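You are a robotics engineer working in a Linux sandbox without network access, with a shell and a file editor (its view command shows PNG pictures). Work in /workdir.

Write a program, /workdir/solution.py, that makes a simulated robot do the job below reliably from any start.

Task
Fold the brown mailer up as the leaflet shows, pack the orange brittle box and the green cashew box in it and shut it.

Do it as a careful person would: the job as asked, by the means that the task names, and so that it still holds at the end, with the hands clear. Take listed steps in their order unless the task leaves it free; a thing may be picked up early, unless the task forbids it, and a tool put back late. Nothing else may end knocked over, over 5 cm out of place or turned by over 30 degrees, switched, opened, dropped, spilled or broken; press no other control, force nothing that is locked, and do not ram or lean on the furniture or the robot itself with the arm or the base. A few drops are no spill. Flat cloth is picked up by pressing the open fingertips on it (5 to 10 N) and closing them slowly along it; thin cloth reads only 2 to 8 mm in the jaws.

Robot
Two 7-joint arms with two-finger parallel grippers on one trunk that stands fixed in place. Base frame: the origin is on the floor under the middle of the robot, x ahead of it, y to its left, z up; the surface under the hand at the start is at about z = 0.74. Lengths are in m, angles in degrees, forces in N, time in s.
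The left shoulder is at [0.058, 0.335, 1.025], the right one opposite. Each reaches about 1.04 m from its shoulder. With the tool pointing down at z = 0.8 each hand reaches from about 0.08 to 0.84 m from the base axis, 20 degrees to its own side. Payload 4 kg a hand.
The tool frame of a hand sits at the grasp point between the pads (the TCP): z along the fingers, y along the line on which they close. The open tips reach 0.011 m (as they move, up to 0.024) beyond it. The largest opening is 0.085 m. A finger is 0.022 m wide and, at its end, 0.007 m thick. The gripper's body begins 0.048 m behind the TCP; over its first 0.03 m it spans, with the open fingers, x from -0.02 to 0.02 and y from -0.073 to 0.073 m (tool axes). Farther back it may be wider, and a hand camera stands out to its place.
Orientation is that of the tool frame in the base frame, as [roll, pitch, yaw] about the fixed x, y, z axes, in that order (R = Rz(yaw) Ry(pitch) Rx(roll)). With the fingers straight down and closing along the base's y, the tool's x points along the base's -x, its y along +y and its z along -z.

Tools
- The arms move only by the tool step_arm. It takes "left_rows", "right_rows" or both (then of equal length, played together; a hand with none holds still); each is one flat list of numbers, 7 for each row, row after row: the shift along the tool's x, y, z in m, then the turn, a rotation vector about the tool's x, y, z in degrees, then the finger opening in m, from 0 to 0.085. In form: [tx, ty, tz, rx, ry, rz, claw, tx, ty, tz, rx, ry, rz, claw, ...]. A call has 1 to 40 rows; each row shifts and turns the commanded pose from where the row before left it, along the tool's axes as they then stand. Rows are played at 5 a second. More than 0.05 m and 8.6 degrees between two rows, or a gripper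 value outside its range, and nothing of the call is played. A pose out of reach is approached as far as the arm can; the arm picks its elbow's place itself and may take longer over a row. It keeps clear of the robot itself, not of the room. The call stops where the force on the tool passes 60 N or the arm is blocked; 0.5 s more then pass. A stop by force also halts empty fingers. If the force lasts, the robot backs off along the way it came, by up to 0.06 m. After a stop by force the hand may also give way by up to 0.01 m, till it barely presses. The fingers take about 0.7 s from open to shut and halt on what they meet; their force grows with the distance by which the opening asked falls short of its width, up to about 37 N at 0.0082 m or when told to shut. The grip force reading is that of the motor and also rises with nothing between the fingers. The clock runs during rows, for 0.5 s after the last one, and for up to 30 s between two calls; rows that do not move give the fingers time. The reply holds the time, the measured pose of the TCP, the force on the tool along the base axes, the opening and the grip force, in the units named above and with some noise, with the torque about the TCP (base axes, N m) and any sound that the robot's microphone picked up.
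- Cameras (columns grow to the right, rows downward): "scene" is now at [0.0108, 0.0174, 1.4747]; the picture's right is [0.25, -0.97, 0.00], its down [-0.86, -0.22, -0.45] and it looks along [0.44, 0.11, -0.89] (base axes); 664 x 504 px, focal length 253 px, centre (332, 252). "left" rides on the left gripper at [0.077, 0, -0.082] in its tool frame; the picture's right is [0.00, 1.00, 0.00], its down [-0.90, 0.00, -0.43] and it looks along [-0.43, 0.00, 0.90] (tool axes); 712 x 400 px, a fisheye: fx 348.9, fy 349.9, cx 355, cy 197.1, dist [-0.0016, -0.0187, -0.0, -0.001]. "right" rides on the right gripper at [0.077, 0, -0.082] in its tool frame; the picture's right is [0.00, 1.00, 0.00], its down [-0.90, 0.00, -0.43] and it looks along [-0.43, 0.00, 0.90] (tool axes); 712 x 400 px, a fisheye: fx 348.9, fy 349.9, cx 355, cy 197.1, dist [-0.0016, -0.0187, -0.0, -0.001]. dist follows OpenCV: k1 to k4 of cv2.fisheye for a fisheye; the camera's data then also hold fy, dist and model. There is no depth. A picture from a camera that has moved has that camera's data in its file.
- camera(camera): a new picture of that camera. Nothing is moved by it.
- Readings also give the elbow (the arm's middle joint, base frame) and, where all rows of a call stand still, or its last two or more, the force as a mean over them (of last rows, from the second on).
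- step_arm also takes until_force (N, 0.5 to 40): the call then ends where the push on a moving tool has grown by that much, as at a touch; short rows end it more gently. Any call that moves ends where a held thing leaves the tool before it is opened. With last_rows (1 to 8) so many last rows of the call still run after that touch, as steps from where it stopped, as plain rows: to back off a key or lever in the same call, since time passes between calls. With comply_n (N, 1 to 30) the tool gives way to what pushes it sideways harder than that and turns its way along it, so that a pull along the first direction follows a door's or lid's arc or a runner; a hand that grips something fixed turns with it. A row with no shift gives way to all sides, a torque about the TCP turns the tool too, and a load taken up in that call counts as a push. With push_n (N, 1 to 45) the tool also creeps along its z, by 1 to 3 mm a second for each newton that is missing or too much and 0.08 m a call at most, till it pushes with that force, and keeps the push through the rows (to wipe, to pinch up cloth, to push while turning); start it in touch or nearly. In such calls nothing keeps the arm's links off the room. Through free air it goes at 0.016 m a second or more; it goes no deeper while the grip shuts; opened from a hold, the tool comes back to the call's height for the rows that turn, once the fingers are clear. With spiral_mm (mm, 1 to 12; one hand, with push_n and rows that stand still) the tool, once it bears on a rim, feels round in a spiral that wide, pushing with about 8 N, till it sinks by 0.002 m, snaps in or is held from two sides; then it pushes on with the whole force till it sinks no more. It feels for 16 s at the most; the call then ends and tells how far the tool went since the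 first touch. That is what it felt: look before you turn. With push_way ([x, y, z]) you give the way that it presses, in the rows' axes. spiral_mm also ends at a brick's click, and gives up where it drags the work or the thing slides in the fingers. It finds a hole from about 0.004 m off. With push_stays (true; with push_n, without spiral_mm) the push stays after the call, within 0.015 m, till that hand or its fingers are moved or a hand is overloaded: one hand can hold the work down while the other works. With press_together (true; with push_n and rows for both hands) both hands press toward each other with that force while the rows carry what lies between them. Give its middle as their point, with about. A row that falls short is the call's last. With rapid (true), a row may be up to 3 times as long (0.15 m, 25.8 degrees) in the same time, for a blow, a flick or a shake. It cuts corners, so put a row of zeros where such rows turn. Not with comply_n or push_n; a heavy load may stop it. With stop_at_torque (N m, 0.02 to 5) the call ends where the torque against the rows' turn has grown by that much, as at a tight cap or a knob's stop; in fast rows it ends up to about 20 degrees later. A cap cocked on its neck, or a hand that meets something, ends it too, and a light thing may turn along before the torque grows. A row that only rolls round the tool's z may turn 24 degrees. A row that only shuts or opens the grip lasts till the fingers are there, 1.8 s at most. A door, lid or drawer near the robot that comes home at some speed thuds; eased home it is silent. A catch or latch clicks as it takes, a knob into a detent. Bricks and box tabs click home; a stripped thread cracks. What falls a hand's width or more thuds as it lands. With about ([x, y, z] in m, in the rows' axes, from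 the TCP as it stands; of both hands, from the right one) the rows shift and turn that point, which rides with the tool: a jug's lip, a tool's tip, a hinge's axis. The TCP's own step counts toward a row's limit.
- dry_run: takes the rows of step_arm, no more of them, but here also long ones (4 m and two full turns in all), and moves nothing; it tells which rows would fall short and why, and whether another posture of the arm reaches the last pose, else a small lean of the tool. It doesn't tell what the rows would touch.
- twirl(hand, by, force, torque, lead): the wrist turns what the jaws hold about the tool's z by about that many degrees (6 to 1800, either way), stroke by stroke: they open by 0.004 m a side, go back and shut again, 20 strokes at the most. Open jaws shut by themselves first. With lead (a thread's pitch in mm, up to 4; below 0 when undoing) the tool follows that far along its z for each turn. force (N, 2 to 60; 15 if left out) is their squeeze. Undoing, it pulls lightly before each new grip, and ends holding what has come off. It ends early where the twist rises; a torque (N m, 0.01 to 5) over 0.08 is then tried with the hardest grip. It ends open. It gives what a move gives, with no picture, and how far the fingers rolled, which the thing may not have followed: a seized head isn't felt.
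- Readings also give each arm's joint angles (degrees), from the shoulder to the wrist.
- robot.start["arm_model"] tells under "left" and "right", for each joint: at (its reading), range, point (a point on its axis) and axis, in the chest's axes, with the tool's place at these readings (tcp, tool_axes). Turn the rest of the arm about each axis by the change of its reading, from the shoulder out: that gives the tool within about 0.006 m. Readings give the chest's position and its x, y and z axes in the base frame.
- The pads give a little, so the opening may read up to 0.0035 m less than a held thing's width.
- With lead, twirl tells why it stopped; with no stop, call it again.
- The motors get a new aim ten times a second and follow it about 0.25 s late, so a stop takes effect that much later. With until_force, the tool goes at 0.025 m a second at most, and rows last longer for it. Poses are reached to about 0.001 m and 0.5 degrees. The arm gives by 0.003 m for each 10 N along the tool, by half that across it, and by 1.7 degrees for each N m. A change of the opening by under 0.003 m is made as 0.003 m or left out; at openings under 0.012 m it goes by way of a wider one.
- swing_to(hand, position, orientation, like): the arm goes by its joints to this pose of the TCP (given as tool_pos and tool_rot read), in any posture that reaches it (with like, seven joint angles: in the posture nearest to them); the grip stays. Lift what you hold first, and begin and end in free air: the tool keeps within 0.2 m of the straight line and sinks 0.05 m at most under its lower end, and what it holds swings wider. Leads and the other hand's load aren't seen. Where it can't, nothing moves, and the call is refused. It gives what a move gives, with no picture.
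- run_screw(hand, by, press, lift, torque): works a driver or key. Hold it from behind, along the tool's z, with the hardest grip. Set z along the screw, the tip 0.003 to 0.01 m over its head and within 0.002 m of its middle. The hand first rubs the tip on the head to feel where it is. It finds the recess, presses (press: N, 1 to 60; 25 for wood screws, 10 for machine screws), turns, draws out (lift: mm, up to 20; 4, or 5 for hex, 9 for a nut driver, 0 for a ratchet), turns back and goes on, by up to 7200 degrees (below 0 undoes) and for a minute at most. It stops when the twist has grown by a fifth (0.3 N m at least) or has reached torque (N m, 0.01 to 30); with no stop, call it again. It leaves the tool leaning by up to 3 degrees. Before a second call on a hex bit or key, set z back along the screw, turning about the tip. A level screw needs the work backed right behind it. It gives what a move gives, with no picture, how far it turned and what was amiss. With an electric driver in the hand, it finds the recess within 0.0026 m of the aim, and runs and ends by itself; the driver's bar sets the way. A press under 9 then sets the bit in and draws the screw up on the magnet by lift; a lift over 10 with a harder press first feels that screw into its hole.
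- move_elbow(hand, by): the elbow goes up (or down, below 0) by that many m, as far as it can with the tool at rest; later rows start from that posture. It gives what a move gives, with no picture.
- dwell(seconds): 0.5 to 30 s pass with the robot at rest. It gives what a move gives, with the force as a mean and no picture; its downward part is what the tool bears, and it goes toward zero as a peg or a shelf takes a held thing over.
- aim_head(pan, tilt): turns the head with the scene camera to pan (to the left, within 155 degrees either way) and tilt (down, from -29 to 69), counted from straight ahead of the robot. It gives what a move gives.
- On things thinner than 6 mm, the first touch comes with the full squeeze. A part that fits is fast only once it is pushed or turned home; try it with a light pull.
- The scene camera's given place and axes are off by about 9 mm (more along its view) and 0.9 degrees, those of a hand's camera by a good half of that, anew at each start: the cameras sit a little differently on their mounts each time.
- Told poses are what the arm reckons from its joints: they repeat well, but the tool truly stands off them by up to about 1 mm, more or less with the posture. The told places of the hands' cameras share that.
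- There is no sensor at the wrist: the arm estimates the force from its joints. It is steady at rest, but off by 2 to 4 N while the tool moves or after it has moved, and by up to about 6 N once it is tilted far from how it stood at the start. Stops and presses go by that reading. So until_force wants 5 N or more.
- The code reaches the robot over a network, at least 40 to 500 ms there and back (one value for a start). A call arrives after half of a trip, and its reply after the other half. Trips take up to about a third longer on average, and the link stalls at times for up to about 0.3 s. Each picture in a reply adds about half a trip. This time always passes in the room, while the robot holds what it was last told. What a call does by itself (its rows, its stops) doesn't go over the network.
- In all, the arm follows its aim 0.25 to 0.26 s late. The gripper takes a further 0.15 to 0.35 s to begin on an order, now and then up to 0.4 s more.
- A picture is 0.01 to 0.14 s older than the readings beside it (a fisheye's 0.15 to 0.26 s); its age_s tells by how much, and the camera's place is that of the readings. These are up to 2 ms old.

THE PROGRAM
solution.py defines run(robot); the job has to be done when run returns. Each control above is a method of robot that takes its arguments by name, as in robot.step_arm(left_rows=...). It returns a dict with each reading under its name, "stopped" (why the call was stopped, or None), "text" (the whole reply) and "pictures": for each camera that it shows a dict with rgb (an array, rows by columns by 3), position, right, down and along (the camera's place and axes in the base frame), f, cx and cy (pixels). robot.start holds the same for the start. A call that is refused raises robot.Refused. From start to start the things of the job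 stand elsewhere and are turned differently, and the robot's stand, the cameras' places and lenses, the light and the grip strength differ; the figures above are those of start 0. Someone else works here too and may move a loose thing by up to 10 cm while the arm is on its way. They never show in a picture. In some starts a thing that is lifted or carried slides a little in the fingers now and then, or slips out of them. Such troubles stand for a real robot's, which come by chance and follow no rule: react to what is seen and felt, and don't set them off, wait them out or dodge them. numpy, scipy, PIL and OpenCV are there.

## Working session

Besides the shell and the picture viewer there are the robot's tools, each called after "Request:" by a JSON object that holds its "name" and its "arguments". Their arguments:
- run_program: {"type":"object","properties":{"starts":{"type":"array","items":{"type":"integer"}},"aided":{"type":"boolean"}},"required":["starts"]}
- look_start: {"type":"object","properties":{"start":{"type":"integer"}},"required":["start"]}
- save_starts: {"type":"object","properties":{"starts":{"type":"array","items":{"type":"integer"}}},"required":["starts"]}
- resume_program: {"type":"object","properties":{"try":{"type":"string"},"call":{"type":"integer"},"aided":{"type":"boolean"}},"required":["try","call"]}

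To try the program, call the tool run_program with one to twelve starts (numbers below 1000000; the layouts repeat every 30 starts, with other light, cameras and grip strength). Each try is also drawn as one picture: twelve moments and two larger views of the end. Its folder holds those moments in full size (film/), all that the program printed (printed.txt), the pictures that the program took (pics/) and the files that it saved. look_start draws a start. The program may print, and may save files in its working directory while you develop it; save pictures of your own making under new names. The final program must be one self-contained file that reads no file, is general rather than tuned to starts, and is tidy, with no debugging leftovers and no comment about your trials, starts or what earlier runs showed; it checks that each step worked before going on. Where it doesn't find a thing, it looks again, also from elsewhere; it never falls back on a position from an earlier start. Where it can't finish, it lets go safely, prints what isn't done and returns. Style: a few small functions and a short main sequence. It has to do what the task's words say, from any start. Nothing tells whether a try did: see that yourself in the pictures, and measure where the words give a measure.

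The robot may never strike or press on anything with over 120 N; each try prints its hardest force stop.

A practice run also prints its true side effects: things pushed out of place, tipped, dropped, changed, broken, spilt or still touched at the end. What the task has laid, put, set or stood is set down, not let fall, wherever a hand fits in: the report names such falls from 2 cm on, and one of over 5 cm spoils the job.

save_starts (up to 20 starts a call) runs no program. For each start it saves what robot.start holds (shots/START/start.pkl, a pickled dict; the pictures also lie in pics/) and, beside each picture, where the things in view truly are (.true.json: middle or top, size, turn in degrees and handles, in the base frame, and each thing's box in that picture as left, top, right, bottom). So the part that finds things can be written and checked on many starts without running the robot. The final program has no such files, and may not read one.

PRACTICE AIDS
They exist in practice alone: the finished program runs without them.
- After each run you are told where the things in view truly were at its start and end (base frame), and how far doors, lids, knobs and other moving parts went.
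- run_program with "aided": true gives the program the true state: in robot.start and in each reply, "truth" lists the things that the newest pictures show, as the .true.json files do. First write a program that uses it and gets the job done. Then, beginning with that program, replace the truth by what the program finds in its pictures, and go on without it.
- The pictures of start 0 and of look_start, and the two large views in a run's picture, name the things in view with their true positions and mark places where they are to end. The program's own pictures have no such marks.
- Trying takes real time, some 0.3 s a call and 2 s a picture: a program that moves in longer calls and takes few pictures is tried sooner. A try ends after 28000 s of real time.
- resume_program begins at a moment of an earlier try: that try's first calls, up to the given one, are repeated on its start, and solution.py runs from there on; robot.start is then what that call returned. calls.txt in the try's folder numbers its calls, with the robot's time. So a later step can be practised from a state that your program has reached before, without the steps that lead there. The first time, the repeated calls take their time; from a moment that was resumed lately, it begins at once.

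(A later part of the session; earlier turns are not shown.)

```bash
cd /workdir && sed -n 330,660p solution.py
```

```text
            cam, to = 180 - cam, 180 - to
        R = rot('x', spin) @ tool(cam, to, lean)
        return (frame or self.rig.box).pose(np.multiply(tip, [self.sign, 1, 1]), R, w / 1000, self.sign * side)

    def touch(self, place, normal, cam, to, lean, gap=0):
        """The pose in which the shut fingertips touch a face of the card."""
        return self.at(place + normal * (gap + np.abs(normal @ tool(cam, to, lean)) @ [11, 7, 0]), cam, to, lean)

    def row(self, pose):
        """The numbers of the row that leads from the commanded pose to this one."""
        (p, R, _), self.aim = self.aim, pose
        turn = Rot.from_matrix(R.T @ pose[1]).as_rotvec(degrees=True)
        return [float(x) for x in (*(pose[0] - p) @ R, *turn, np.clip(pose[2], 0, 0.085))]

    def bearing(self, R):
        """The camera's bearing, counted without a jump over the wrist's range of roll."""
        R = rot('z', 90) @ R
        x = Rot.align_vectors([[0, 0, -1]], [R[:, 2]])[0].apply(R[:, 0])
        return (np.degrees(np.arctan2(x[1], self.sign * x[0])) + 45) % 360 - 45

    def route(self, goal, height):
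        """Up to `height` (mm), across, and down to `goal`."""
        a, b = ((np.r_[p[:2], max(p[2], TABLE + height / 1000)], R, w) for p, R, w in (self.aim, goal))
        start, end = self.bearing(a[1]), self.bearing(b[1])
        rolls = [(between(a, b, t)[0], tool(self.sign * (start + t * (end - start) - 90)), b[2]) for t in (1 / 3, 2 / 3)]
        return [a, *rolls * bool(abs(end - start) > 120), b, goal]

    def move(self, *poses, **options):
        return self.rig.play({self: poses}, **options)

    def go(self, goal, height):
        self.move(*self.route(goal, height), step=0.045)

    def holds(self, low, high):
        return low <= 1000 * self.read('width') <= high

    def expect_grip(self, low, high, what):
        if not self.holds(low, high):
            raise Trouble(f'the {self.name} hand does not hold {what}')


class Rig:
    """The robot, and the mailer as it was last seen."""

    def __init__(self, robot):
        self.robot, self.last = robot, robot.start
        self.hands = self.left, self.right = Hand(self, 'left', -1), Hand(self, 'right', 1)
        self.mounts = {name: np.zeros(8) for name in ('scene', 'left', 'right')}
        self.box, self.angles, self.calibrated = WORK, {}, False
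        self.busy, self.heard, self.locked, self.packed = [], '', set(), {}

    def do(self, control, **arguments):
        self.last = getattr(self.robot, control)(**arguments)
        self.heard += self.last.get('heard', '')

    def play(self, paths, step=0.03, **options):
        """Move hands together, each through its list of poses. Tells whether a touch ended the move."""
        rows, self.busy, jolts = split(paths, step), list(paths), 0
        while rows:
            goals = {hand: hand.aim for hand in self.hands}
            numbers = {hand.name + '_rows': [x for row in rows[:40] for x in hand.row(row[hand])] for hand in rows[0]}
            self.do('step_arm', **numbers, **options)
            why = self.last['stopped'] or ''
            short = 'hand out of reach' in self.last['text']
            for hand in self.hands if why else rows[0] if short else ():
                hand.aim = *hand.measured()[:2], hand.aim[2]
            overloaded = 'blocked' in why or 'passed its limit' in why
            jolts += overloaded
            holder = any(f'({hand.name} hand)' in why for hand in self.hands if hand not in paths)
            if 'left the tool' in why or overloaded and holder and jolts < 3:
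                rows = rows[max(int((re.findall(r'row (\d+)', why) or [len(rows[:40])])[0]) - 1, 0):]
                rows = split({hand: [row.get(hand, goals[hand]) for row in rows] for hand in self.hands}, step)
            elif short or overloaded:
                raise Trouble(why or 'a hand could not reach its place')
            elif why:
                return True
            else:
                rows = rows[40:]
        return False

    def views(self, *cameras):
        return [View(name, self.robot.camera(camera=name)['pictures'][name], self.mounts) for name in cameras]


def park(rig, *hands, tip=(185, -50, 140), cam=270, lean=10):
    """Take hands to where they are clear of the mailer and their cameras see it."""
    rig.play({hand: hand.route(hand.at(tip, cam, 0, lean, frame=PARK), 110) for hand in hands}, step=0.045)
    for hand in hands:
        if apart(hand.aim, hand.measured())[0] > 0.0025:
            hand.aim = *hand.measured()[:2], 0.0


def raise_elbow(rig):
    """Bring the left elbow in over the arm, away from the room's side wall."""
    if rig.left.read('elbow')[1] > 0.24:
        rig.do('move_elbow', hand='left', by=0.2)


def lean_in(hand, goal):
    """Go to a pose that leans outward by stages, since the elbow swings out on the way."""
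    for share in (0.4, 0.5, 1):
        hand.move(between(hand.aim, goal, share), step=0.045)
        raise_elbow(hand.rig)


def get_ready(rig):
    """Bring both arms into the posture that leaves their wrists room to roll, and aim the head at the table."""
    rig.play({hand: [(np.r_[hand.aim[0][:2], 1.09], hand.aim[1], 0.0)] for hand in rig.hands})
    for hand, y, posture in ((rig.left, 0.15, [20, 25, -10, 85, 5, 70, 150]), (rig.right, -0.25, [-20, 30, -55, 90, 28, 72, 140])):
        hand.aim = np.array([0.44, y, 1.09]), DOWN, 0.0
        rig.do('swing_to', hand=hand.name, position=list(hand.aim[0]), orientation=[180, 0, 180], like=posture)
    rig.do('aim_head', pan=-8, tilt=57)


def let_go(rig):
    """Open the fingers a little and draw the hands back along them, the one that was moving first."""
    for hand in sorted(rig.hands, key=lambda hand: hand not in rig.busy):
        p, R, w = hand.measured()
        w = min(w + 0.012, 0.085) if w > 0.002 else 0.0
        hand.move(*[(p, R, w)] * 3, (p - 0.07 * R[:, 2], R, w))


# ---------------------------------------------------------------- finding and squaring up the mailer

def find_mailer(rig, views, guesses):
    """The best fit among the guessed fold angles: near the last known place or, failing that, anywhere."""
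    def best(frame):
        fits = [fit(views, 'brown', mailer_shape, frame, angles, not rig.calibrated) for angles in guesses]
        return max(fits, key=lambda f: f[0] + 0.02 * (f is fits[0]))
    found = best(rig.box) if rig.calibrated else (0,)
    if found[0] < 0.75:
        frame = search(views[0], 'brown', mailer_shape, rig.box, guesses[0], range(0, 360, 5))
        found = max(found, best(frame), key=lambda f: f[0])
    return found


def look(rig, change=()):
    """Find the mailer's place and fold angles; it may have taken on the angles in `change`, fully or in part."""
    guesses = [{**rig.angles, **{panel: np.interp(share, [0, 1], [rig.angles.get(panel, 0), change[panel]])
                                 for panel in change}} for share in ((1, 0.55, 0) if change else (1,))]
    for tip in ((185, -50, 140), (185, -110, 200), (240, -80, 250)):
        park(rig, *rig.hands, tip=tip)
        share, box, angles = find_mailer(rig, rig.views('scene', 'left', 'right'), guesses)
        if share > 0.5:
            rig.box, rig.angles = box, angles
            return raise_elbow(rig)
    raise Trouble('the mailer was not found')


def drag(rig, place):
    """Slide the blank under two fingertips toward a place; a long turn is made in strokes, clear of the table's edges."""
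    box, middle, turn = rig.box, np.array([0, 65, 0]), rig.box.turn_to(place)
    hub = place.point([0, 65 if abs(turn) < 35 else 35, 0])
    shift = hub - box.point(middle)
    if abs(turn) >= 35:
        turn = np.clip(turn, -45, 45) * (np.linalg.norm(shift) < 0.04)
    leftward = rot('z', box.yaw + turn / 2)[1, :2]
    pair = max([(148, 0), (-148, 0)], [(-148, 0), (148, 0)], [(0, 185), (0, -85)], [(0, -85), (0, 185)],
               key=lambda p: leftward @ np.subtract(*p))

    def fingers(t, z):
        frame = Frame(*(box.point(middle) + t * shift)[:2], box.yaw + t * turn)
        return {hand: (frame.point([*p, z] - middle) - R[:, 2] * reach(0), R, 0.0)
                for hand, p, R in zip(rig.hands, pair, (tool(180, 90, 8), DOWN))}
    rig.play({hand: hand.route(pose, 120) for hand, pose in fingers(0, 20).items()}, step=0.045)
    way = [fingers(0, -2)] + [fingers(t, -2) for t in np.linspace(0, 1.15, 8)] + [fingers(1.15, 20)]
    rig.play({hand: [poses[hand] for poses in way] for hand in rig.hands}, step=0.015)


def pinch_front(H):
    """Take the standing front wall between the fingers."""
    H.go(H.at([-5, -85, 75], 0, 0, 10, 30), 150)
    H.move(*[H.at([-5, -61.5, z], 0, 0, 10, w) for z, w in [(72, 30), (35, 30)] + [(35, 0)] * 4])
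    H.expect_grip(1.5, 6, 'the front wall')


def release_front(H):
    H.move(*[H.at([-5, -61.5, z], 0, 0, 10, w) for z, w in [(35, 0)] + [(36, 30)] * 3 + [(72, 30)]],
           H.at([-5, -85, 150], 0, 0, 10, 30))


def shift_tray(rig, place):
    """Slide the tray to a place by its front wall."""
    pinch_front(rig.right)
    rig.box = place
    rig.right.move(rig.right.at([-5, -61.5, 35], 0, 0, 10), step=0.015)
    release_front(rig.right)


def bring(rig, place):
    """If the mailer is not near the place, slide it there."""
    if not rig.box.near(place, 22, 6):
        for _ in range(14):
            (shift_tray if rig.locked else drag)(rig, place)
            look(rig)
            if rig.box.near(place, 10, 2.5):
                return
        raise Trouble('the mailer would not slide into place')


def calibrate(rig):
    """Correct the cameras' mounts from pictures of the flat blank that are taken from opposite sides."""
    park(rig, *rig.hands)
    views = rig.views('scene', 'left', 'right')
    park(rig, *rig.hands, tip=(135, 120, 150), cam=90, lean=0)
    views += rig.views('left', 'right')
    rig.calibrated = fit(views, 'brown', mailer_shape, rig.box, {}, calibrate=True)[0] > 0.7


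# ---------------------------------------------------------------- folding; A is the hand that acts, H the one that holds

def hold(H, u, v, depth, to, lean, height=120):
    """Press the shut fingertips on the card, aiming `depth` mm into it."""
    H.go(H.at([u, v, 25], 270, to, lean), height)
    H.move(H.at([u, v, CARD - depth], 270, to, lean))


def crease(A, pose_at, angles, back):
    """Push a panel through the angles, keep it there till the crease sets, and leave it by the angles in `back`."""
    A.move(*map(pose_at, angles))
    A.rig.do('dwell', seconds=10)
    A.move(*map(pose_at, back))


def lift_wall(A, H, wall):
    """Peel up an ear of the back or the front wall, lift the wall by it, and flatten the ear again."""
    e, ear = (1 if wall == 'back' else -1), f'right {wall} ear'
    cam, top = 180 - 90 * e, 56 + 6 * e

    def pad(u, z, lean=8):
        return A.at([u, 92 * e, z], cam, 0, lean, 50, e)

    def grip(a, w=0, out=0):
        tip = rot('x', e * a) @ [119 + out, 30 * e, 19 + out] + [0, 61.5 * e, CARD / 2]
        return A.at(tip, cam, 0, 45, w, spin=e * a)

    def press(a):
        return A.touch(*spot(ear, 150, 78 * e, {ear: a, wall: 23}, face=1), cam, 0, 20)
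    hold(H, 20, 32 * e, 17, -5 - 10 * e, 42)
    A.go(pad(169, 15), 150)
    A.move(pad(169, -1.5), pad(152, -1.5), step=0.004)
    A.move(*[pad(92 + 60 * cs(a)[0], 60 * cs(a)[1] - 0.5) for a in (5, 10, 20, 30, 40, 50, 58)])
    A.move(pad(150, 50), pad(175, 42, 20), pad(175, 10, 45), pad(128, 10, 45))
    A.move(grip(0, 24), grip(0, 12), *[grip(0)] * 3)
    A.expect_grip(1.5, 6, f'the {wall} ear')
    A.move(*map(grip, np.linspace(0, top, 8)))
    A.move(*map(grip, np.linspace(top, top / 2, 4)), *[grip(top / 2, 30)] * 2, grip(top / 2, 30, 35))
    A.move(A.at([150, 75 * e, 75], cam, 0, 20), press(40), press(15), press(-7))
    A.move(press(50))


def fold_back_wall(A, H):
    """Reach under the lifted lid and push the back wall over, first by the lid and then by the wall itself."""
    def at(a, u=130):
        place = spot('back', np.interp(a, [82, 92], [u, 10]), np.interp(a, [82, 92], [200, 116]), {'back': a})
        return A.touch(*place, 90, np.interp(a, [50, 82, 92], [0, 20, 70]), np.interp(a, [82, 92, 120], [50, 30, 15]),
                       gap=np.interp(a, [20, 80], [14, 0]))
    hold(H, 55, -92, 12, -45, 45, height=80)
    A.go(at(20, 185), 130)
    crease(A, at, np.r_[20:82:5, 82:92:1.7, 92:104:2.6, 104:126:1, 126:140:2.6], (120, 100, 92))
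    A.move(A.at([10, 135, 60], 90, 70, 25), A.at([220, 130, 80], 90, 40, 25))


def fold_front_wall(A, H):
    """Push the lifted front wall over by its upper edge."""
    def at(a):
        r, below = np.interp(a, [80, 100, 125, 140], [63, 56, 56, 51]), np.interp(a, [20, 80, 100], [12, 14, -3])
        return A.at([30, np.interp(a, [50, 90], [-68, -71]) - r * cs(a)[0], 1.4 + r * cs(a)[1] - below], 270, 0, np.interp(a, [20, 90], [0, 25]))
    hold(H, 15, 11, 20, 0, 28)
    A.go(A.at([30, -142, 5]), 120)
    crease(A, at, np.r_[14:90:8, 90:105:3, 105:129:0.8, 129:142:3], (100, 60))


def fold_ear(A, wall):
    e, ear = (1 if wall == 'back' else -1), f'right {wall} ear'

    def at(a, out=47):
        to = np.interp(a, [0, 45, 145], [-25, -10, -15] if e > 0 else [-30, 0, 25])
        lean = np.interp(a, [90, 145], [43, 35]) if e > 0 else 28
        return A.touch(*spot(ear, 100 + out, 77 * e, {ear: a, wall: 77}), 270, to, lean)
    A.go(at(-15, 70) if e > 0 else A.at([150, -110, 22], 270, -15, 28), 110)
    crease(A, at, np.linspace(-15, 150, 20), (130, 110, 90, 70))
    A.move(at(60, 60))


def fold_ears(A, H):
    """Push in the two ears on A's side."""
    hold(H, 20, 0, 10, 0, 15)
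    fold_ear(A, 'back')
    fold_ear(A, 'front')


def under_side(A, outer, roll, w=0):
    """A fingertip on the outside of the inner side wall, which is rolled over the outer one by `roll` degrees."""
    top = min(roll - 10, 90)
    place, normal = spot('right inner', 218, 0, {'right outer': outer, 'right top': top, 'right inner': roll - top})
    lean = np.interp(outer, [30, 85], [30, 0])
    out = np.array([cs(lean)[0], 0, -cs(lean)[1]])
    return A.at(place + 4.5 * (normal * abs(normal @ out) + out), 270, 0, lean, w, 1)


def lift_side(A, H):
    """Peel up the free edge of the side flap, get under it and raise the flap."""
    def pad(u, z):
        return A.at([u, 0, z], 270, 0, 8, 50, -1)
    arc = [(np.interp(a, [25, 45], [66, 63]), *cs(a)) for a in (5, 10, 20, 25, 30, 35, 40, 45, 50, 55)]
    hold(H, 18, 0, 11, 0, 3)
    A.go(pad(245, 15), 150)
    raise_elbow(A.rig)
    A.move(pad(245, -1.5), pad(230, -1.5), step=0.004)
    A.move(*[pad(164 + r * c, r * s - 0.5) for r, c, s in arc])
    A.move(pad(225, 55), pad(270, 55), A.at([255, 0, 40], 270, 0, 30), A.at([255, 0, 8], 270, 0, 30))
    A.move(*[under_side(A, a, 25) for a in (*range(0, 91, 10), 70, 50, 30, 15)], A.at([250, 0, 50], 270, 0, 30))


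def pinch_ears(H):
    """Press on the two ears on H's side and draw them together, which stands the front and back walls upright."""
    def at(z, w):
        return H.at([100, 0, z], 180, w=w)
    H.go(at(80, 85), 110)
    H.move(at(68, 85), at(59, 85), step=0.004)
    H.move(*[at(np.interp(w, [53, 85], [49, 58]), w) for w in (*range(81, 52, -4), 53, 53)])


def pinch_side(H):
    """Take the finished side wall on H's side between the fingers."""
    H.go(H.at([100, 0, 85], w=35), 100)
    H.move(H.at([100, 0, 45], w=35), *[H.at([100, 0, 45], w=6)] * 3, H.at([100, 0, 41], w=6))
    H.expect_grip(7, 16, 'the side wall')
```

```bash
cd /workdir && sed -n 660,960p solution.py
```

```text
def roll_side(A):
    """Roll the inner side wall over the ears, squeeze it to the outer one and press down till its tabs click home."""
    def at(u, z, w, side=0):
        return A.at([u, 30, z], 270, 270, 33, w, side)

    def press(*poses, **options):
        A.rig.heard = ''
        A.move(*poses, **options)
        if 'click' in A.rig.heard:
            A.rig.locked.add(A)
    lean_in(A, A.at([255, 0, 130], 270, 0, 30))
    A.move(A.at([255, 0, 8], 270, 0, 30))
    A.move(*[under_side(A, a, 30) for a in range(0, 91, 10)], *[under_side(A, 90, 30, w) for w in (15, 30, 45, 60, 75, 75)])
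    A.move(*[under_side(A, 90, roll, 75) for roll in np.linspace(30, 135, 15)])
    A.move(at(66, 33, 75, 1), at(70, 27, 65, 1), *[at(74, 27, w, 1) for w in (55, 45, 37, 32, 32)])
    press(*[at(105, 22, w, -1) for w in (26, 22, 18, 14, 8.3, 8.3, 8.3)])
    press(at(97, -5, 8.3), step=0.003)
    for squeeze in (6, 6, 3, 0):
        press(*[at(97, -7, 14)] * 5)
        if A in A.rig.locked:
            break
        press(*[at(97, -6, squeeze)] * 5)
    A.move(at(99, 10, 14), at(100, 20, 25), *[at(100, 24, 40)] * 2, at(100, 90, 40))


def fold_side(A, H):
    """Fold the double wall on A's side; H steadies the other side by its ears or, once that is done, by its wall."""
    if A.name == 'right':
        pinch_ears(H)
        roll_side(A)
        H.move(H.at([100, -4, 64], 180, w=53), H.at([100, -15, 90], 180, w=53))
    else:
        pinch_side(H)
        roll_side(A)
        H.move(*[H.at([100, 0, 46], w=35)] * 3, H.at([100, 0, 85], w=35))


def fold_flap(A, H):
    """Fold the tuck flap forward while H holds the standing lid by a wing."""
    def wing(z, w, v=61.5):
        return H.at([130, v, z], 0, 0, 15, w)

    def at(a):
        return A.touch(*spot('flap', -76, 289, {'flap': a, 'back': 90}), 270, 0, 28)
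    H.go(wing(185, 40), 200)
    H.move(wing(135, 40), *[wing(135, 0)] * 4)
    H.expect_grip(1.5, 6, 'the wing')
    A.go(at(-20), 275)
    crease(A, at, np.r_[-20:90:9, 90:135:4], (120, 100, 80, 55))
    A.move(A.at([100, 0, 215], 270, 0, 28), A.at([185, -50, 215], 270, 0, 10))
    H.move(*[wing(136, 40)] * 3, wing(190, 40), wing(190, 40, -50))


def fold_wing(A, H):
    """Fold the wing on A's side forward while H holds the front wall."""
    def at(a, out=45):
        return A.touch(*spot('right wing', 91.8 + out, 185, {'right wing': a, 'back': 90}), 180,
                       np.interp(a, [0, 60, 140], [-8, -5, -25]), np.interp(a, [90, 150], [50, 56]))
    pinch_front(H)
    H.move(H.at([-5, -61.5, 29], 0, 0, 10))
    lean_in(A, at(20, 95))
    A.move(at(-20, 85), at(-20))
    crease(A, at, np.r_[-20:145:9, 145:164:3], (120, 100, 80, 55))
    A.move(at(55, 70))
    release_front(H)


def fork(A, lid, back, w, tilt=50):
    """The open hand astride the lid's front corner, its rear fingertip on the lid `back` mm from the corner."""
    place, _ = spot('lid', -40, 244 - back, {'lid': lid, 'back': 90})
    return A.at(place, 0, 270, lid - tilt, w, -1)


def shut_lid(A, H):
    """Swing the lid down with one finger while the other bends the flap in behind the front wall."""
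    def tuck(lid, flap):
        back, (c, s), (c2, s2) = np.interp(flap, [75, 116], [40, 55]), cs(50), cs(50 + flap)
        return fork(A, lid, back, back * (s - c * s2 / c2) + 3.5)
    H.go(H.at([140, 0, 80], 0, 0, 30), 110)
    H.move(H.at([108, 0, 75], 0, 0, 30), H.at([108, 0, 51], 0, 0, 30))
    behind = min(A.rig.angles.get('lid', 0), 50) - 7
    A.go(fork(A, behind, 38, 85, tilt=behind), 250)
    A.move(*[fork(A, lid, 40, 85, tilt=lid) for lid in np.linspace(behind + 7, 48, 13)])
    A.move(*[tuck(50, flap) for flap in (75, 85, 95, 105, 110, 116, 116, 116)])
    A.move(*[tuck(lid, 116) for lid in (54, 58, 62, 66, 69, 71.5)])
    A.move(*[fork(A, 72 + 3 * t, 55, 58 + 27 * t, tilt=56 + 7 * t) for t in np.linspace(0, 1, 10)])
    A.move(*[fork(A, lid, 55, 85, tilt=lid - 12) for lid in range(78, 94, 3)])
    A.move(A.at([-40, -20, 110], 0, w=85, side=-1), A.at([0, -48, 110], 0))
    H.move(H.at([108, 0, 75], 0, 0, 30), H.at([185, -50, 140], 0, 0, 10))


def press_lid(A):
    """Press the lid home lightly by the middle of its front edge."""
    A.go(A.at([0, -48, 85], 0), 110)
    A.move(A.at([0, -48, 60], 0), step=0.005)
    A.rig.do('dwell', seconds=10)
    A.move(A.at([0, -48, 66], 0), step=0.001)


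# ---------------------------------------------------------------- packing, all with the left hand

def find_carton(rig, camera, colour, floors=(0,)):
    """The small box's frame in a new picture, or None; it lies at one of the heights in `floors`."""
    view, = rig.views(camera)
    eye, along, fits = np.array(view.data['position']), view.axes[2], []
    for floor in floors:
        shape = carton_shape(colour, floor)
        frame = Frame(*(eye + along * (TABLE + floor / 1000 - eye[2]) / along[2])[:2], 0)
        for _ in range(2):
            frame = search(view, colour, shape, frame, {}, range(0, 180, 15), floor + CARTONS[colour][2])
        fits.append(fit([view], colour, shape, frame, {}))
    share, frame, _ = max(fits, key=lambda f: f[0])
    return frame if share > (0.5 if camera == 'scene' else 0.25) else None


def find_from_above(rig, colour, place):
    rig.left.go(rig.left.at(place), place[2])
    return find_carton(rig, 'left', colour, (1, 11, 21))


def locate_carton(rig, colour):
    """Look for a small box with the head; in or near the tray, or where the head misses it, with the left hand."""
    frame = find_carton(rig, 'scene', colour)
    if frame and not frame.near(rig.box, 200, 360):
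        return frame
    for place in ((185, -20, 200), (0, -5, 150), (380, -30, 270), (520, -30, 270), (330, -130, 200)):
        frame = find_from_above(rig, colour, place)
        if frame:
            return frame
    raise Trouble(f'the {colour} box was not found')


def slide_carton(rig, frame, goal):
    """Press a fingertip on a small box and slide it toward the place `goal` (u, v), by 0.12 m at most."""
    L, start = rig.left, rig.box.local(frame.o)[:2] * [-1, 1]
    way = np.multiply(goal, [-1, 1]) - start
    goal = start + way * min(1, 120 / (np.linalg.norm(way) + 1))
    L.go(L.at([*start, 80]), 110)
    L.move(L.at([*start, 10]), until_force=7)
    z = L.tip()[2] - 3
    L.move(L.at([*start, z]), L.at([*goal, z]), L.at([*goal, z + 10]), step=0.008)


def pick(rig, colour, frame):
    """Take a small box by its long sides, after a close look at it. Tells whether the hand has it."""
    L, width = rig.left, CARTONS[colour][1]

    def over(z, w=width + 24):
        return frame.pose([0, 0, z], tool(0), w / 1000)

    def turned(seen, least):
        return Frame(*seen.o[:2], (seen.yaw - least) % 180 + least)
    for _ in range(4):
        frame = aimed = turned(frame, 160 + 100 * frame.o[1])  # the wrist's range of roll shifts along the table
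        if rig.box.local(frame.o)[0] > (-170 if frame.yaw < 205 else -255):  # no room for the hand or its camera
            return False
        L.go(over(60), 110)
        frame = turned(find_carton(rig, 'left', colour) or locate_carton(rig, colour), aimed.yaw - 90)
        if frame.near(aimed, 12, 10):
            break
    else:
        return False
    L.move(over(58))
    if not L.move(over(6), until_force=9):
        L.move(*[over(3, width - 6)] * 4)
        if L.holds(width - 4.5, width + 3):
            return True
        L.move(*[over(6)] * 3)
    L.move(over(110))
    return False


def put(rig, colour, place):
    """Carry the held box low to the tray and set it down inside, at u = `place`."""
    L, width = rig.left, CARTONS[colour][1]

    def at(u, v, z, w=width - 6):
        return L.at([-u, v, z], w=w)

    def carry(*poses):
        L.move(*poses, step=0.045)
        L.expect_grip(width - 4.5, width + 3, f'the {colour} box any more')
    u = max(L.tip()[0], -265)
    carry(*L.route(at(u, -15, 45), 45))
    held = find_carton(rig, 'left', colour, (42, 37))
    v = 2 - np.clip(rig.box.local(held.o)[1] + 15, -25, 25) if held else 2
    carry(at(max(u, -210), v, 45), at(-170, v, 80), at(-62, v, 78), at(-22, v, 50), at(place, v, 48))
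    L.move(at(place, v, 5.5), until_force=12)
    z = L.tip()[2]
    if z > 35:
        L.move(at(place, v, 85), at(place, -15, 85), at(-265, -15, 85), at(-265, -15, 30))
        L.move(at(-265, -15, 3), until_force=12)
        raise Trouble(f'the {colour} box came down on the rim')
    L.move(*[at(place, v, z, width + 7)] * 4, at(place, v, 35, width + 7))


def push_left(L):
    """Make room for the second box."""
    L.move(L.at([0, 2, 35], w=20), *[L.at([-18, 2, 35])] * 3, *[L.at([u, 2, 8]) for u in (-18, -6, 6, 15)], L.at([10, 2, 35]))


def pack(rig, colour):
    """Put a small box in the tray, and look from above whether it lies clear of where the lid's flaps go."""
    for _ in range(4):
        aimed = locate_carton(rig, colour)
        if pick(rig, colour, aimed):
            put(rig, colour, -22 if min(rig.packed.values(), default=1) > 0 else 26)
            if not rig.packed:
                push_left(rig.left)
            break
        frame = locate_carton(rig, colour)
        u = rig.box.local(frame.o)[0]
        if abs(u) < 100:
            slide_carton(rig, frame, (np.clip(u, -35, 35), 2))
            break
        if frame.near(aimed, 25, 360):
            slide_carton(rig, frame, (-280 if abs(u + 280) > 30 else -340, -15))
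    frame = find_from_above(rig, colour, (0, -5, 150))
    if frame:
        rim = rig.box.local(carton_shape(colour)(frame, {})[0][0])[:, :2]
        if (np.abs(rim - [0, 2]) < [88, 59]).all():
            rig.packed[colour] = rim[:, 0].mean()


# ---------------------------------------------------------------- the job

Step = namedtuple('Step', 'name place angles act check')


def plan(rig):
    """The steps in the leaflet's order, each with where the mailer has to lie and the fold angles that it leaves."""
    L, R = rig.hands

    def step(name, place, angles, action, *arguments, check=None):
        return Step(name, place, angles, partial(action, *arguments), check or partial(folded, rig, angles))

    def ears(A, H):
        return step(f'{A.name} ears', WORK, {f'{A.name} back ear': 88, f'{A.name} front ear': 88}, fold_ears, A, H)

    def side(A, H, place):
        outer, top, inner = (f'{A.name} {part}' for part in ('outer', 'top', 'inner'))
        return (step(f'{A.name} side lifted', place, {outer: 20, inner: 17}, lift_side, A, H),
                step(f'{A.name} side wall', place, {outer: 90, top: 91, inner: 89, 'back': 90, 'front': 90},
                     fold_side, A, H, check=lambda: A in rig.locked and folded(rig, {outer: 90})))

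    def carton(colour):
        return step(f'{colour} box', TRAY, {}, pack, rig, colour, check=lambda: colour in rig.packed)
    return [step('blank measured', WORK, {}, calibrate, rig, check=lambda: rig.calibrated),
            step('back wall lifted', WORK, {'back': 16, 'right back ear': 10}, lift_wall, R, L, 'back'),
            step('back wall', WORK, {'back': 78}, fold_back_wall, R, L),
            step('front wall lifted', WORK, {'front': 16}, lift_wall, R, L, 'front'),
            step('front wall', WORK, {'front': 78}, fold_front_wall, R, L, check=partial(folded, rig, {'front': 82})),
            ears(R, L), ears(L, R), *side(R, L, SIDE), *side(L, R, TRAY),
            carton('orange'), carton('green'),
            step('tuck flap', TRAY, {'flap': 78}, fold_flap, R, L, check=partial(folded, rig, {'flap': 45})),
            step('right wing', TRAY, {'right wing': 91}, fold_wing, R, L),
            step('left wing', TRAY, {'left wing': 91}, fold_wing, L, R),
            step('lid tucked in', TRAY, {'lid': 87, 'flap': 90}, shut_lid, R, L),
            step('lid pressed home', None, {'lid': 90}, press_lid, R)]


def folded(rig, angles):
    return all(rig.angles.get(panel, 0) > max(angle - 9, angle / 2) for panel, angle in angles.items())


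def attempt(rig, step):
    """Do a step and look whether it worked."""
    bring(rig, step.place or rig.box)
    try:
        step.act()
    except (Trouble, rig.robot.Refused) as trouble:
        print(f'{step.name}: {trouble}')
        let_go(rig)
    look(rig, step.angles)
    return step.check()


def run(robot):
    rig = Rig(robot)
    steps, done, failures = plan(rig), 0, []
    try:
        get_ready(rig)
        look(rig)
        while done < len(steps):
            if attempt(rig, steps[done]):
                done += 1
                continue
            failures.append(done)
            if failures.count(done) == 5:
                raise Trouble(f'{steps[done].name} failed five times')
            if done and not steps[done - 1].check():
                done -= 1
        print('The mailer is folded, packed and shut.')
    except (Trouble, robot.Refused) as trouble:
        with suppress(Trouble, robot.Refused):
            let_go(rig)
            park(rig, *rig.hands)
        print(f'Stopped: {trouble}. Not done: {", ".join(step.name for step in steps[done:])}.')
```

Request:
{"name": "run_program", "arguments": {"starts": [96,112,113,90,92,94,108,114,99,100], "aided": false}}

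```text
start 96: the program ran to its end; ended at 959 s after 361 calls; force stops 0; side effects: none; picture: runs/067_start96/film.png
truly, at the start (base frame, m): brown mailer middle [0.502, -0.119, 0.741], turned 114.0 degrees; orange brittle box middle [0.326, 0.246, 0.749], turned 53.0 degrees; brown mailer inside top [0.499, -0.121, 0.743], turned 114.0 degrees; green cashew box middle [0.496, 0.222, 0.75], turned 85.0 degrees; brown mailer back wall middle [0.417, -0.157, 0.741], turned to -0.0 degrees (shut 90.0, open 0.0); brown mailer right back ear middle [0.367, -0.04, 0.741], turned to 0.0 degrees (shut 90.0, open 0.0); brown mailer right outer wall middle [0.447, 0.004, 0.741], turned to 0.0 degrees (shut 90.0, open 0.0); brown mailer lid middle [0.334, -0.195, 0.741], turned to -0.0 degrees (shut 90.0, open 0.0); brown mailer front wall middle [0.587, -0.081, 0.741], turned to 0.0 degrees (shut 90.0, open 0.0); brown mailer left back ear middle [0.471, -0.273, 0.741], turned to 0.0 degrees (shut 90.0, open 0.0); brown mailer right wall top middle [0.433, 0.036, 0.741], turned to 0.0 degrees (shut 90.0, open 0.0); brown mailer right lid wing middle [0.286, -0.09, 0.741], turned to 0.0 degrees (shut 90.0, open 0.0); brown mailer left outer wall middle [0.558, -0.243, 0.741], turned to 0.0 degrees (shut 90.0, open 0.0); brown mailer right inner wall middle [0.419, 0.067, 0.741], turned to 0.0 degrees (shut 90.0, open 0.0); brown mailer right front ear middle [0.534, 0.034, 0.741], turned to -0.0 degrees (shut 90.0, open 0.0); brown mailer left lid wing middle [0.38, -0.3, 0.741], turned to 0.0 degrees (shut 90.0, open 0.0)
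truly, at the end (base frame, m): brown mailer left wall top middle [0.44, -0.124, 0.805], turned to 89.7 degrees (shut 90.0, open 0.0); brown mailer right wall top middle [0.439, -0.324, 0.804], turned to 90.7 degrees (shut 90.0, open 0.0); brown mailer left outer wall middle [0.44, -0.12, 0.773], turned to 89.6 degrees (shut 90.0, open 0.0); brown mailer right outer wall middle [0.439, -0.327, 0.773], turned to 89.6 degrees (shut 90.0, open 0.0); brown mailer left lid wing middle [0.44, -0.132, 0.779], turned to 91.1 degrees (shut 90.0, open 0.0); brown mailer right lid wing middle [0.439, -0.315, 0.779], turned to 91.8 degrees (shut 90.0, open 0.0); brown mailer left inner wall middle [0.44, -0.127, 0.774], turned to 89.7 degrees (shut 90.0, open 0.0); brown mailer right inner wall middle [0.439, -0.32, 0.773], turned to 88.6 degrees (shut 90.0, open 0.0); brown mailer lid middle [0.44, -0.224, 0.802], turned to 91.1 degrees (shut 90.0, open 0.0); brown mailer front wall middle [0.377, -0.223, 0.773], turned to 89.3 degrees (shut 90.0, open 0.0); brown mailer tuck flap middle [0.38, -0.223, 0.772], turned to 88.5 degrees (shut 90.0, open 0.0); brown mailer back wall middle [0.5, -0.224, 0.773], turned to 91.1 degrees (shut 90.0, open 0.0); leaflet middle [0.688, 0.27, 0.873], turned -90.0 degrees
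truly, parts that move: brown mailer back wall turns from 90 (shut) to 0 (open) degrees: -0 at the start, -0.1 to 138.7 on the way, 91.1 at the end; brown mailer right back ear turns from 90 (shut) to 0 (open) degrees: 0 at the start, -6.8 to 146.5 on the way, 89.6 at the end; brown mailer right outer wall turns from 90 (shut) to 0 (open) degrees: 0 at the start, -3.8 to 90.4 on the way, 89.6 at the end; brown mailer lid turns from 90 (shut) to 0 (open) degrees: -0 at the start, -6.2 to 91.1 on the way, 91.1 at the end; brown mailer front wall turns from 90 (shut) to 0 (open) degrees: 0 at the start, 0 to 135.4 on the way, 89.3 at the end; brown mailer left back ear turns from 90 (shut) to 0 (open) degrees: 0 at the start, -6.4 to 147.4 on the way, 89.6 at the end; brown mailer right wall top turns from 90 (shut) to 0 (open) degrees: 0 at the start, 0 to 93.9 on the way, 90.7 at the end; brown mailer right lid wing turns from 90 (shut) to 0 (open) degrees: 0 at the start, 0 to 154.4 on the way, 91.8 at the end
green box: the left hand does not hold the green box any more
The mailer is folded, packed and shut.

start 112: the program ran to its end; ended at 825 s after 360 calls; force stops 0; side effects: none; picture: runs/067_start112/film.png
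truly, at the start (base frame, m): brown mailer middle [0.516, -0.159, 0.741], turned 18.0 degrees; orange brittle box middle [0.336, 0.266, 0.749], turned 96.0 degrees; brown mailer inside top [0.515, -0.155, 0.743], turned 18.0 degrees; green cashew box middle [0.57, 0.163, 0.75], turned -101.0 degrees; brown mailer left outer wall middle [0.388, -0.201, 0.741], turned to 0.0 degrees (shut 90.0, open 0.0); brown mailer left wall top middle [0.355, -0.212, 0.741], turned to 0.0 degrees (shut 90.0, open 0.0); brown mailer left back ear middle [0.366, -0.112, 0.741], turned to 0.0 degrees (shut 90.0, open 0.0); leaflet middle [0.734, 0.27, 0.873], turned -90.0 degrees; brown mailer left front ear middle [0.424, -0.286, 0.741], turned to -0.0 degrees (shut 90.0, open 0.0); brown mailer left inner wall middle [0.322, -0.223, 0.741], turned to 0.0 degrees (shut 90.0, open 0.0); brown mailer back wall middle [0.487, -0.07, 0.741], turned to -0.0 degrees (shut 90.0, open 0.0); brown mailer front wall middle [0.545, -0.247, 0.741], turned to 0.0 degrees (shut 90.0, open 0.0); brown mailer tuck flap middle [0.431, 0.1, 0.741], turned to -0.0 degrees (shut 90.0, open 0.0); brown mailer left lid wing middle [0.348, -0.019, 0.741], turned to 0.0 degrees (shut 90.0, open 0.0); brown mailer lid middle [0.458, 0.016, 0.741], turned to -0.0 degrees (shut 90.0, open 0.0); brown mailer right lid wing middle [0.568, 0.053, 0.741], turned to 0.0 degrees (shut 90.0, open 0.0)
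truly, at the end (base frame, m): brown mailer left wall top middle [0.434, -0.121, 0.804], turned to 93.0 degrees (shut 90.0, open 0.0); brown mailer right wall top middle [0.436, -0.322, 0.804], turned to 90.8 degrees (shut 90.0, open 0.0); brown mailer left outer wall middle [0.434, -0.118, 0.773], turned to 89.6 degrees (shut 90.0, open 0.0); brown mailer left lid wing middle [0.435, -0.13, 0.779], turned to 91.2 degrees (shut 90.0, open 0.0); brown mailer left inner wall middle [0.434, -0.125, 0.773], turned to 86.3 degrees (shut 90.0, open 0.0); brown mailer right outer wall middle [0.436, -0.325, 0.773], turned to 89.6 degrees (shut 90.0, open 0.0); brown mailer right lid wing middle [0.436, -0.313, 0.779], turned to 91.4 degrees (shut 90.0, open 0.0); brown mailer right inner wall middle [0.436, -0.318, 0.773], turned to 88.5 degrees (shut 90.0, open 0.0); brown mailer lid middle [0.435, -0.221, 0.802], turned to 91.0 degrees (shut 90.0, open 0.0); brown mailer front wall middle [0.373, -0.222, 0.773], turned to 89.2 degrees (shut 90.0, open 0.0); brown mailer tuck flap middle [0.376, -0.222, 0.772], turned to 88.6 degrees (shut 90.0, open 0.0); brown mailer back wall middle [0.496, -0.221, 0.773], turned to 91.2 degrees (shut 90.0, open 0.0); leaflet middle [0.734, 0.27, 0.873], turned -90.0 degrees
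truly, parts that move: brown mailer left outer wall turns from 90 (shut) to 0 (open) degrees: 0 at the start, 0 to 90.4 on the way, 89.6 at the end; brown mailer left wall top turns from 90 (shut) to 0 (open) degrees: 0 at the start, 0 to 97.9 on the way, 93 at the end; brown mailer left back ear turns from 90 (shut) to 0 (open) degrees: 0 at the start, -6.8 to 147.4 on the way, 89.6 at the end; brown mailer left front ear turns from 90 (shut) to 0 (open) degrees: -0 at the start, -5.5 to 150 on the way, 89.5 at the end; brown mailer left inner wall turns from 90 (shut) to 0 (open) degrees: 0 at the start, 0 to 99.7 on the way, 86.3 at the end; brown mailer back wall turns from 90 (shut) to 0 (open) degrees: -0 at the start, -0.1 to 139.3 on the way, 91.2 at the end; brown mailer front wall turns from 90 (shut) to 0 (open) degrees: 0 at the start, 0 to 137.5 on the way, 89.2 at the end; brown mailer tuck flap turns from 90 (shut) to 0 (open) degrees: -0 at the start, -0 to 128.9 on the way, 88.6 at the end
The mailer is folded, packed and shut.

start 113: the program ran to its end; ended at 156 s after 95 calls; force stops 0; side effects: none; picture: runs/067_start113/film.png
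truly, at the start (base frame, m): brown mailer middle [0.422, -0.135, 0.741], turned 162.0 degrees; orange brittle box middle [0.416, 0.128, 0.749], turned -28.0 degrees; brown mailer inside top [0.421, -0.139, 0.743], turned 162.0 degrees; green cashew box middle [0.499, 0.299, 0.75], turned -126.0 degrees; leaflet middle [0.684, 0.27, 0.873], turned -90.0 degrees; brown mailer left back ear middle [0.515, -0.262, 0.741], turned to 0.0 degrees (shut 90.0, open 0.0); brown mailer back wall middle [0.393, -0.223, 0.741], turned to -0.0 degrees (shut 90.0, open 0.0); brown mailer left lid wing middle [0.474, -0.347, 0.741], turned to 0.0 degrees (shut 90.0, open 0.0); brown mailer left outer wall middle [0.55, -0.177, 0.741], turned to 0.0 degrees (shut 90.0, open 0.0); brown mailer left wall top middle [0.584, -0.188, 0.741], turned to 0.0 degrees (shut 90.0, open 0.0); brown mailer lid middle [0.365, -0.31, 0.741], turned to -0.0 degrees (shut 90.0, open 0.0); brown mailer left inner wall middle [0.616, -0.198, 0.741], turned to 0.0 degrees (shut 90.0, open 0.0); brown mailer left front ear middle [0.572, -0.087, 0.741], turned to -0.0 degrees (shut 90.0, open 0.0); brown mailer tuck flap middle [0.338, -0.394, 0.741], turned to -0.0 degrees (shut 90.0, open 0.0); brown mailer front wall middle [0.451, -0.047, 0.741], turned to 0.0 degrees (shut 90.0, open 0.0); brown mailer right back ear middle [0.273, -0.182, 0.741], turned to 0.0 degrees (shut 90.0, open 0.0)
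truly, at the end (base frame, m): brown mailer middle [0.449, -0.228, 0.742], turned -93.0 degrees; orange brittle box middle [0.416, 0.128, 0.749], turned -28.0 degrees; brown mailer inside top [0.453, -0.229, 0.743], turned -93.0 degrees; green cashew box middle [0.499, 0.299, 0.75], turned -126.0 degrees; brown mailer right inner wall middle [0.437, -0.432, 0.742], turned to 0.0 degrees (shut 90.0, open 0.0); brown mailer right wall top middle [0.439, -0.398, 0.742], turned to 1.1 degrees (shut 90.0, open 0.0); brown mailer left inner wall middle [0.462, -0.025, 0.742], turned to 0.0 degrees (shut 90.0, open 0.0); brown mailer left wall top middle [0.46, -0.059, 0.742], turned to 0.5 degrees (shut 90.0, open 0.0); brown mailer right outer wall middle [0.441, -0.363, 0.742], turned to -0.0 degrees (shut 90.0, open 0.0); brown mailer left front ear middle [0.365, -0.096, 0.742], turned to 0.1 degrees (shut 90.0, open 0.0); brown mailer left outer wall middle [0.457, -0.094, 0.742], turned to -0.0 degrees (shut 90.0, open 0.0); brown mailer right front ear middle [0.35, -0.35, 0.742], turned to 0.3 degrees (shut 90.0, open 0.0); brown mailer right back ear middle [0.533, -0.361, 0.742], turned to 0.5 degrees (shut 90.0, open 0.0); brown mailer left back ear middle [0.549, -0.107, 0.742], turned to 0.3 degrees (shut 90.0, open 0.0); brown mailer front wall middle [0.357, -0.223, 0.742], turned to 0.2 degrees (shut 90.0, open 0.0); brown mailer back wall middle [0.542, -0.234, 0.742], turned to 0.0 degrees (shut 90.0, open 0.0)
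truly, parts that move: brown mailer left back ear turns from 90 (shut) to 0 (open) degrees: 0 at the start, 0 to 0.3 on the way, 0.3 at the end; brown mailer back wall turns from 90 (shut) to 0 (open) degrees: -0 at the start, -0.1 to -0 on the way, 0 at the end; brown mailer left lid wing turns from 90 (shut) to 0 (open) degrees: 0 at the start, 0 to 0.6 on the way, 0.6 at the end; brown mailer left outer wall turns from 90 (shut) to 0 (open) degrees: 0 at the start, 0 to 0 on the way, -0 at the end; brown mailer left wall top turns from 90 (shut) to 0 (open) degrees: 0 at the start, 0 to 0.5 on the way, 0.5 at the end; brown mailer lid turns from 90 (shut) to 0 (open) degrees: -0 at the start, -0 to 0.1 on the way, 0 at the end; brown mailer left inner wall turns from 90 (shut) to 0 (open) degrees: 0 at the start, 0 to 0 on the way, 0 at the end; brown mailer left front ear turns from 90 (shut) to 0 (open) degrees: -0 at the start, -0 to 0.2 on the way, 0.1 at the end
Stopped: the mailer would not slide into place. Not done: blank measured, back wall lifted, back wall, front wall lifted, front wall, right ears, left ears, right side lifted, right side wall, left side lifted, left side wall, orange box, green box, tuck flap, right wing, left wing, lid tucked in, lid pressed home.

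start 90: the program ran to its end; ended at 754 s after 297 calls; force stops 0; side effects: none; picture: runs/067_start90/film.png
truly, at the start (base frame, m): brown mailer middle [0.364, -0.151, 0.741], turned -96.0 degrees; orange brittle box middle [0.382, 0.297, 0.749], turned -34.0 degrees; brown mailer inside top [0.368, -0.152, 0.743], turned -96.0 degrees; green cashew box middle [0.429, 0.153, 0.75], turned -27.0 degrees; brown mailer lid middle [0.547, -0.17, 0.741], turned to -0.0 degrees (shut 90.0, open 0.0); brown mailer back wall middle [0.456, -0.161, 0.741], turned to -0.0 degrees (shut 90.0, open 0.0); brown mailer right lid wing middle [0.536, -0.285, 0.741], turned to 0.0 degrees (shut 90.0, open 0.0); brown mailer tuck flap middle [0.634, -0.179, 0.741], turned to -0.0 degrees (shut 90.0, open 0.0); brown mailer right back ear middle [0.442, -0.288, 0.741], turned to 0.0 degrees (shut 90.0, open 0.0); brown mailer left lid wing middle [0.56, -0.056, 0.741], turned to 0.0 degrees (shut 90.0, open 0.0); brown mailer left back ear middle [0.468, -0.034, 0.741], turned to 0.0 degrees (shut 90.0, open 0.0); brown mailer left inner wall middle [0.384, 0.052, 0.741], turned to 0.0 degrees (shut 90.0, open 0.0); brown mailer right outer wall middle [0.35, -0.286, 0.741], turned to 0.0 degrees (shut 90.0, open 0.0); brown mailer left wall top middle [0.381, 0.017, 0.741], turned to 0.0 degrees (shut 90.0, open 0.0); brown mailer left outer wall middle [0.377, -0.017, 0.741], turned to 0.0 degrees (shut 90.0, open 0.0); brown mailer right wall top middle [0.346, -0.32, 0.741], turned to 0.0 degrees (shut 90.0, open 0.0)
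truly, at the end (base frame, m): brown mailer left wall top middle [0.434, -0.123, 0.804], turned to 93.6 degrees (shut 90.0, open 0.0); brown mailer right wall top middle [0.436, -0.323, 0.804], turned to 91.9 degrees (shut 90.0, open 0.0); brown mailer left outer wall middle [0.433, -0.119, 0.773], turned to 89.6 degrees (shut 90.0, open 0.0); brown mailer left lid wing middle [0.434, -0.131, 0.779], turned to 90.9 degrees (shut 90.0, open 0.0); brown mailer right outer wall middle [0.436, -0.326, 0.773], turned to 89.6 degrees (shut 90.0, open 0.0); brown mailer left inner wall middle [0.434, -0.126, 0.773], turned to 85.7 degrees (shut 90.0, open 0.0); brown mailer right lid wing middle [0.437, -0.314, 0.779], turned to 91.5 degrees (shut 90.0, open 0.0); brown mailer right inner wall middle [0.436, -0.319, 0.773], turned to 87.4 degrees (shut 90.0, open 0.0); brown mailer lid middle [0.435, -0.223, 0.802], turned to 91.1 degrees (shut 90.0, open 0.0); brown mailer front wall middle [0.373, -0.224, 0.773], turned to 89.3 degrees (shut 90.0, open 0.0); brown mailer tuck flap middle [0.376, -0.224, 0.772], turned to 88.5 degrees (shut 90.0, open 0.0); brown mailer back wall middle [0.496, -0.222, 0.773], turned to 91.1 degrees (shut 90.0, open 0.0); leaflet middle [0.674, 0.261, 0.873], turned -92.0 degrees
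truly, parts that move: brown mailer lid turns from 90 (shut) to 0 (open) degrees: -0 at the start, -3.9 to 91.1 on the way, 91.1 at the end; brown mailer back wall turns from 90 (shut) to 0 (open) degrees: -0 at the start, -0 to 139.5 on the way, 91.1 at the end; brown mailer right lid wing turns from 90 (shut) to 0 (open) degrees: 0 at the start, 0 to 154.1 on the way, 91.5 at the end; brown mailer tuck flap turns from 90 (shut) to 0 (open) degrees: -0 at the start, -0 to 127.6 on the way, 88.5 at the end; brown mailer right back ear turns from 90 (shut) to 0 (open) degrees: 0 at the start, -8.9 to 145.9 on the way, 89.6 at the end; brown mailer left lid wing turns from 90 (shut) to 0 (open) degrees: 0 at the start, -0.4 to 153.2 on the way, 90.9 at the end; brown mailer left back ear turns from 90 (shut) to 0 (open) degrees: 0 at the start, -7.4 to 146.3 on the way, 89.6 at the end; brown mailer left inner wall turns from 90 (shut) to 0 (open) degrees: 0 at the start, 0 to 102.5 on the way, 85.7 at the end
The mailer is folded, packed and shut.

start 92: the program ran to its end; ended at 870 s after 317 calls; force stops 0; side effects: none; picture: runs/067_start92/film.png
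truly, at the start (base frame, m): brown mailer middle [0.482, -0.13, 0.741], turned -85.0 degrees; orange brittle box middle [0.53, 0.176, 0.749], turned -7.0 degrees; brown mailer inside top [0.486, -0.13, 0.743], turned -85.0 degrees; green cashew box middle [0.421, 0.306, 0.75], turned -1.0 degrees; leaflet middle [0.728, 0.278, 0.873], turned -92.0 degrees; brown mailer left inner wall middle [0.463, 0.073, 0.741], turned to 0.0 degrees (shut 90.0, open 0.0); brown mailer front wall middle [0.389, -0.139, 0.741], turned to 0.0 degrees (shut 90.0, open 0.0); brown mailer left front ear middle [0.378, -0.012, 0.741], turned to -0.0 degrees (shut 90.0, open 0.0); brown mailer left outer wall middle [0.469, 0.005, 0.741], turned to 0.0 degrees (shut 90.0, open 0.0); brown mailer left wall top middle [0.466, 0.039, 0.741], turned to 0.0 degrees (shut 90.0, open 0.0); brown mailer back wall middle [0.574, -0.121, 0.741], turned to -0.0 degrees (shut 90.0, open 0.0); brown mailer right front ear middle [0.402, -0.265, 0.741], turned to -0.0 degrees (shut 90.0, open 0.0); brown mailer right outer wall middle [0.494, -0.264, 0.741], turned to 0.0 degrees (shut 90.0, open 0.0); brown mailer left back ear middle [0.561, 0.005, 0.741], turned to 0.0 degrees (shut 90.0, open 0.0); brown mailer right wall top middle [0.497, -0.299, 0.741], turned to 0.0 degrees (shut 90.0, open 0.0); brown mailer left lid wing middle [0.655, 0.002, 0.741], turned to 0.0 degrees (shut 90.0, open 0.0)
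truly, at the end (base frame, m): brown mailer right wall top middle [0.436, -0.326, 0.804], turned to 91.2 degrees (shut 90.0, open 0.0); brown mailer left wall top middle [0.44, -0.125, 0.804], turned to 91.6 degrees (shut 90.0, open 0.0); brown mailer right outer wall middle [0.436, -0.329, 0.773], turned to 89.6 degrees (shut 90.0, open 0.0); brown mailer left outer wall middle [0.44, -0.122, 0.773], turned to 89.6 degrees (shut 90.0, open 0.0); brown mailer right lid wing middle [0.437, -0.317, 0.779], turned to 92.1 degrees (shut 90.0, open 0.0); brown mailer left lid wing middle [0.44, -0.134, 0.779], turned to 90.7 degrees (shut 90.0, open 0.0); brown mailer right inner wall middle [0.436, -0.322, 0.773], turned to 88.2 degrees (shut 90.0, open 0.0); brown mailer left inner wall middle [0.44, -0.129, 0.773], turned to 87.7 degrees (shut 90.0, open 0.0); brown mailer lid middle [0.438, -0.225, 0.802], turned to 91.1 degrees (shut 90.0, open 0.0); brown mailer front wall middle [0.376, -0.224, 0.773], turned to 89.3 degrees (shut 90.0, open 0.0); brown mailer tuck flap middle [0.379, -0.224, 0.772], turned to 88.5 degrees (shut 90.0, open 0.0); brown mailer back wall middle [0.499, -0.227, 0.773], turned to 91.1 degrees (shut 90.0, open 0.0); leaflet middle [0.728, 0.278, 0.873], turned -92.0 degrees
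truly, parts that move: brown mailer left inner wall turns from 90 (shut) to 0 (open) degrees: 0 at the start, 0 to 103.2 on the way, 87.7 at the end; brown mailer front wall turns from 90 (shut) to 0 (open) degrees: 0 at the start, 0 to 135.5 on the way, 89.3 at the end; brown mailer left front ear turns from 90 (shut) to 0 (open) degrees: -0 at the start, -2.3 to 148 on the way, 89.5 at the end; brown mailer left outer wall turns from 90 (shut) to 0 (open) degrees: 0 at the start, 0 to 90.4 on the way, 89.6 at the end; brown mailer left wall top turns from 90 (shut) to 0 (open) degrees: 0 at the start, 0 to 98.1 on the way, 91.6 at the end; brown mailer back wall turns from 90 (shut) to 0 (open) degrees: -0 at the start, -0 to 138.9 on the way, 91.1 at the end; brown mailer right front ear turns from 90 (shut) to 0 (open) degrees: -0 at the start, -2 to 150.4 on the way, 89.6 at the end; brown mailer right outer wall turns from 90 (shut) to 0 (open) degrees: 0 at the start, -3.7 to 90.4 on the way, 89.6 at the end
green box: the left hand does not hold the green box any more
The mailer is folded, packed and shut.

start 94: the program ran to its end; ended at 747 s after 300 calls; force stops 0; side effects: none; picture: runs/067_start94/film.png
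truly, at the start (base frame, m): brown mailer middle [0.482, -0.141, 0.741], turned -68.0 degrees; orange brittle box middle [0.41, 0.308, 0.749], turned 34.0 degrees; brown mailer inside top [0.485, -0.14, 0.743], turned -68.0 degrees; green cashew box middle [0.457, 0.19, 0.75], turned 161.0 degrees; brown mailer right outer wall middle [0.532, -0.267, 0.741], turned to 0.0 degrees (shut 90.0, open 0.0); brown mailer right front ear middle [0.444, -0.294, 0.741], turned to -0.0 degrees (shut 90.0, open 0.0); brown mailer right wall top middle [0.545, -0.299, 0.741], turned to 0.0 degrees (shut 90.0, open 0.0); brown mailer front wall middle [0.396, -0.176, 0.741], turned to 0.0 degrees (shut 90.0, open 0.0); brown mailer right back ear middle [0.614, -0.225, 0.741], turned to 0.0 degrees (shut 90.0, open 0.0); brown mailer right inner wall middle [0.558, -0.331, 0.741], turned to 0.0 degrees (shut 90.0, open 0.0); brown mailer back wall middle [0.568, -0.107, 0.741], turned to -0.0 degrees (shut 90.0, open 0.0); leaflet middle [0.72, 0.357, 0.873], turned -92.0 degrees; brown mailer right lid wing middle [0.697, -0.179, 0.741], turned to 0.0 degrees (shut 90.0, open 0.0); brown mailer left inner wall middle [0.405, 0.048, 0.741], turned to 0.0 degrees (shut 90.0, open 0.0); brown mailer left outer wall middle [0.431, -0.016, 0.741], turned to 0.0 degrees (shut 90.0, open 0.0); brown mailer lid middle [0.653, -0.072, 0.741], turned to -0.0 degrees (shut 90.0, open 0.0)
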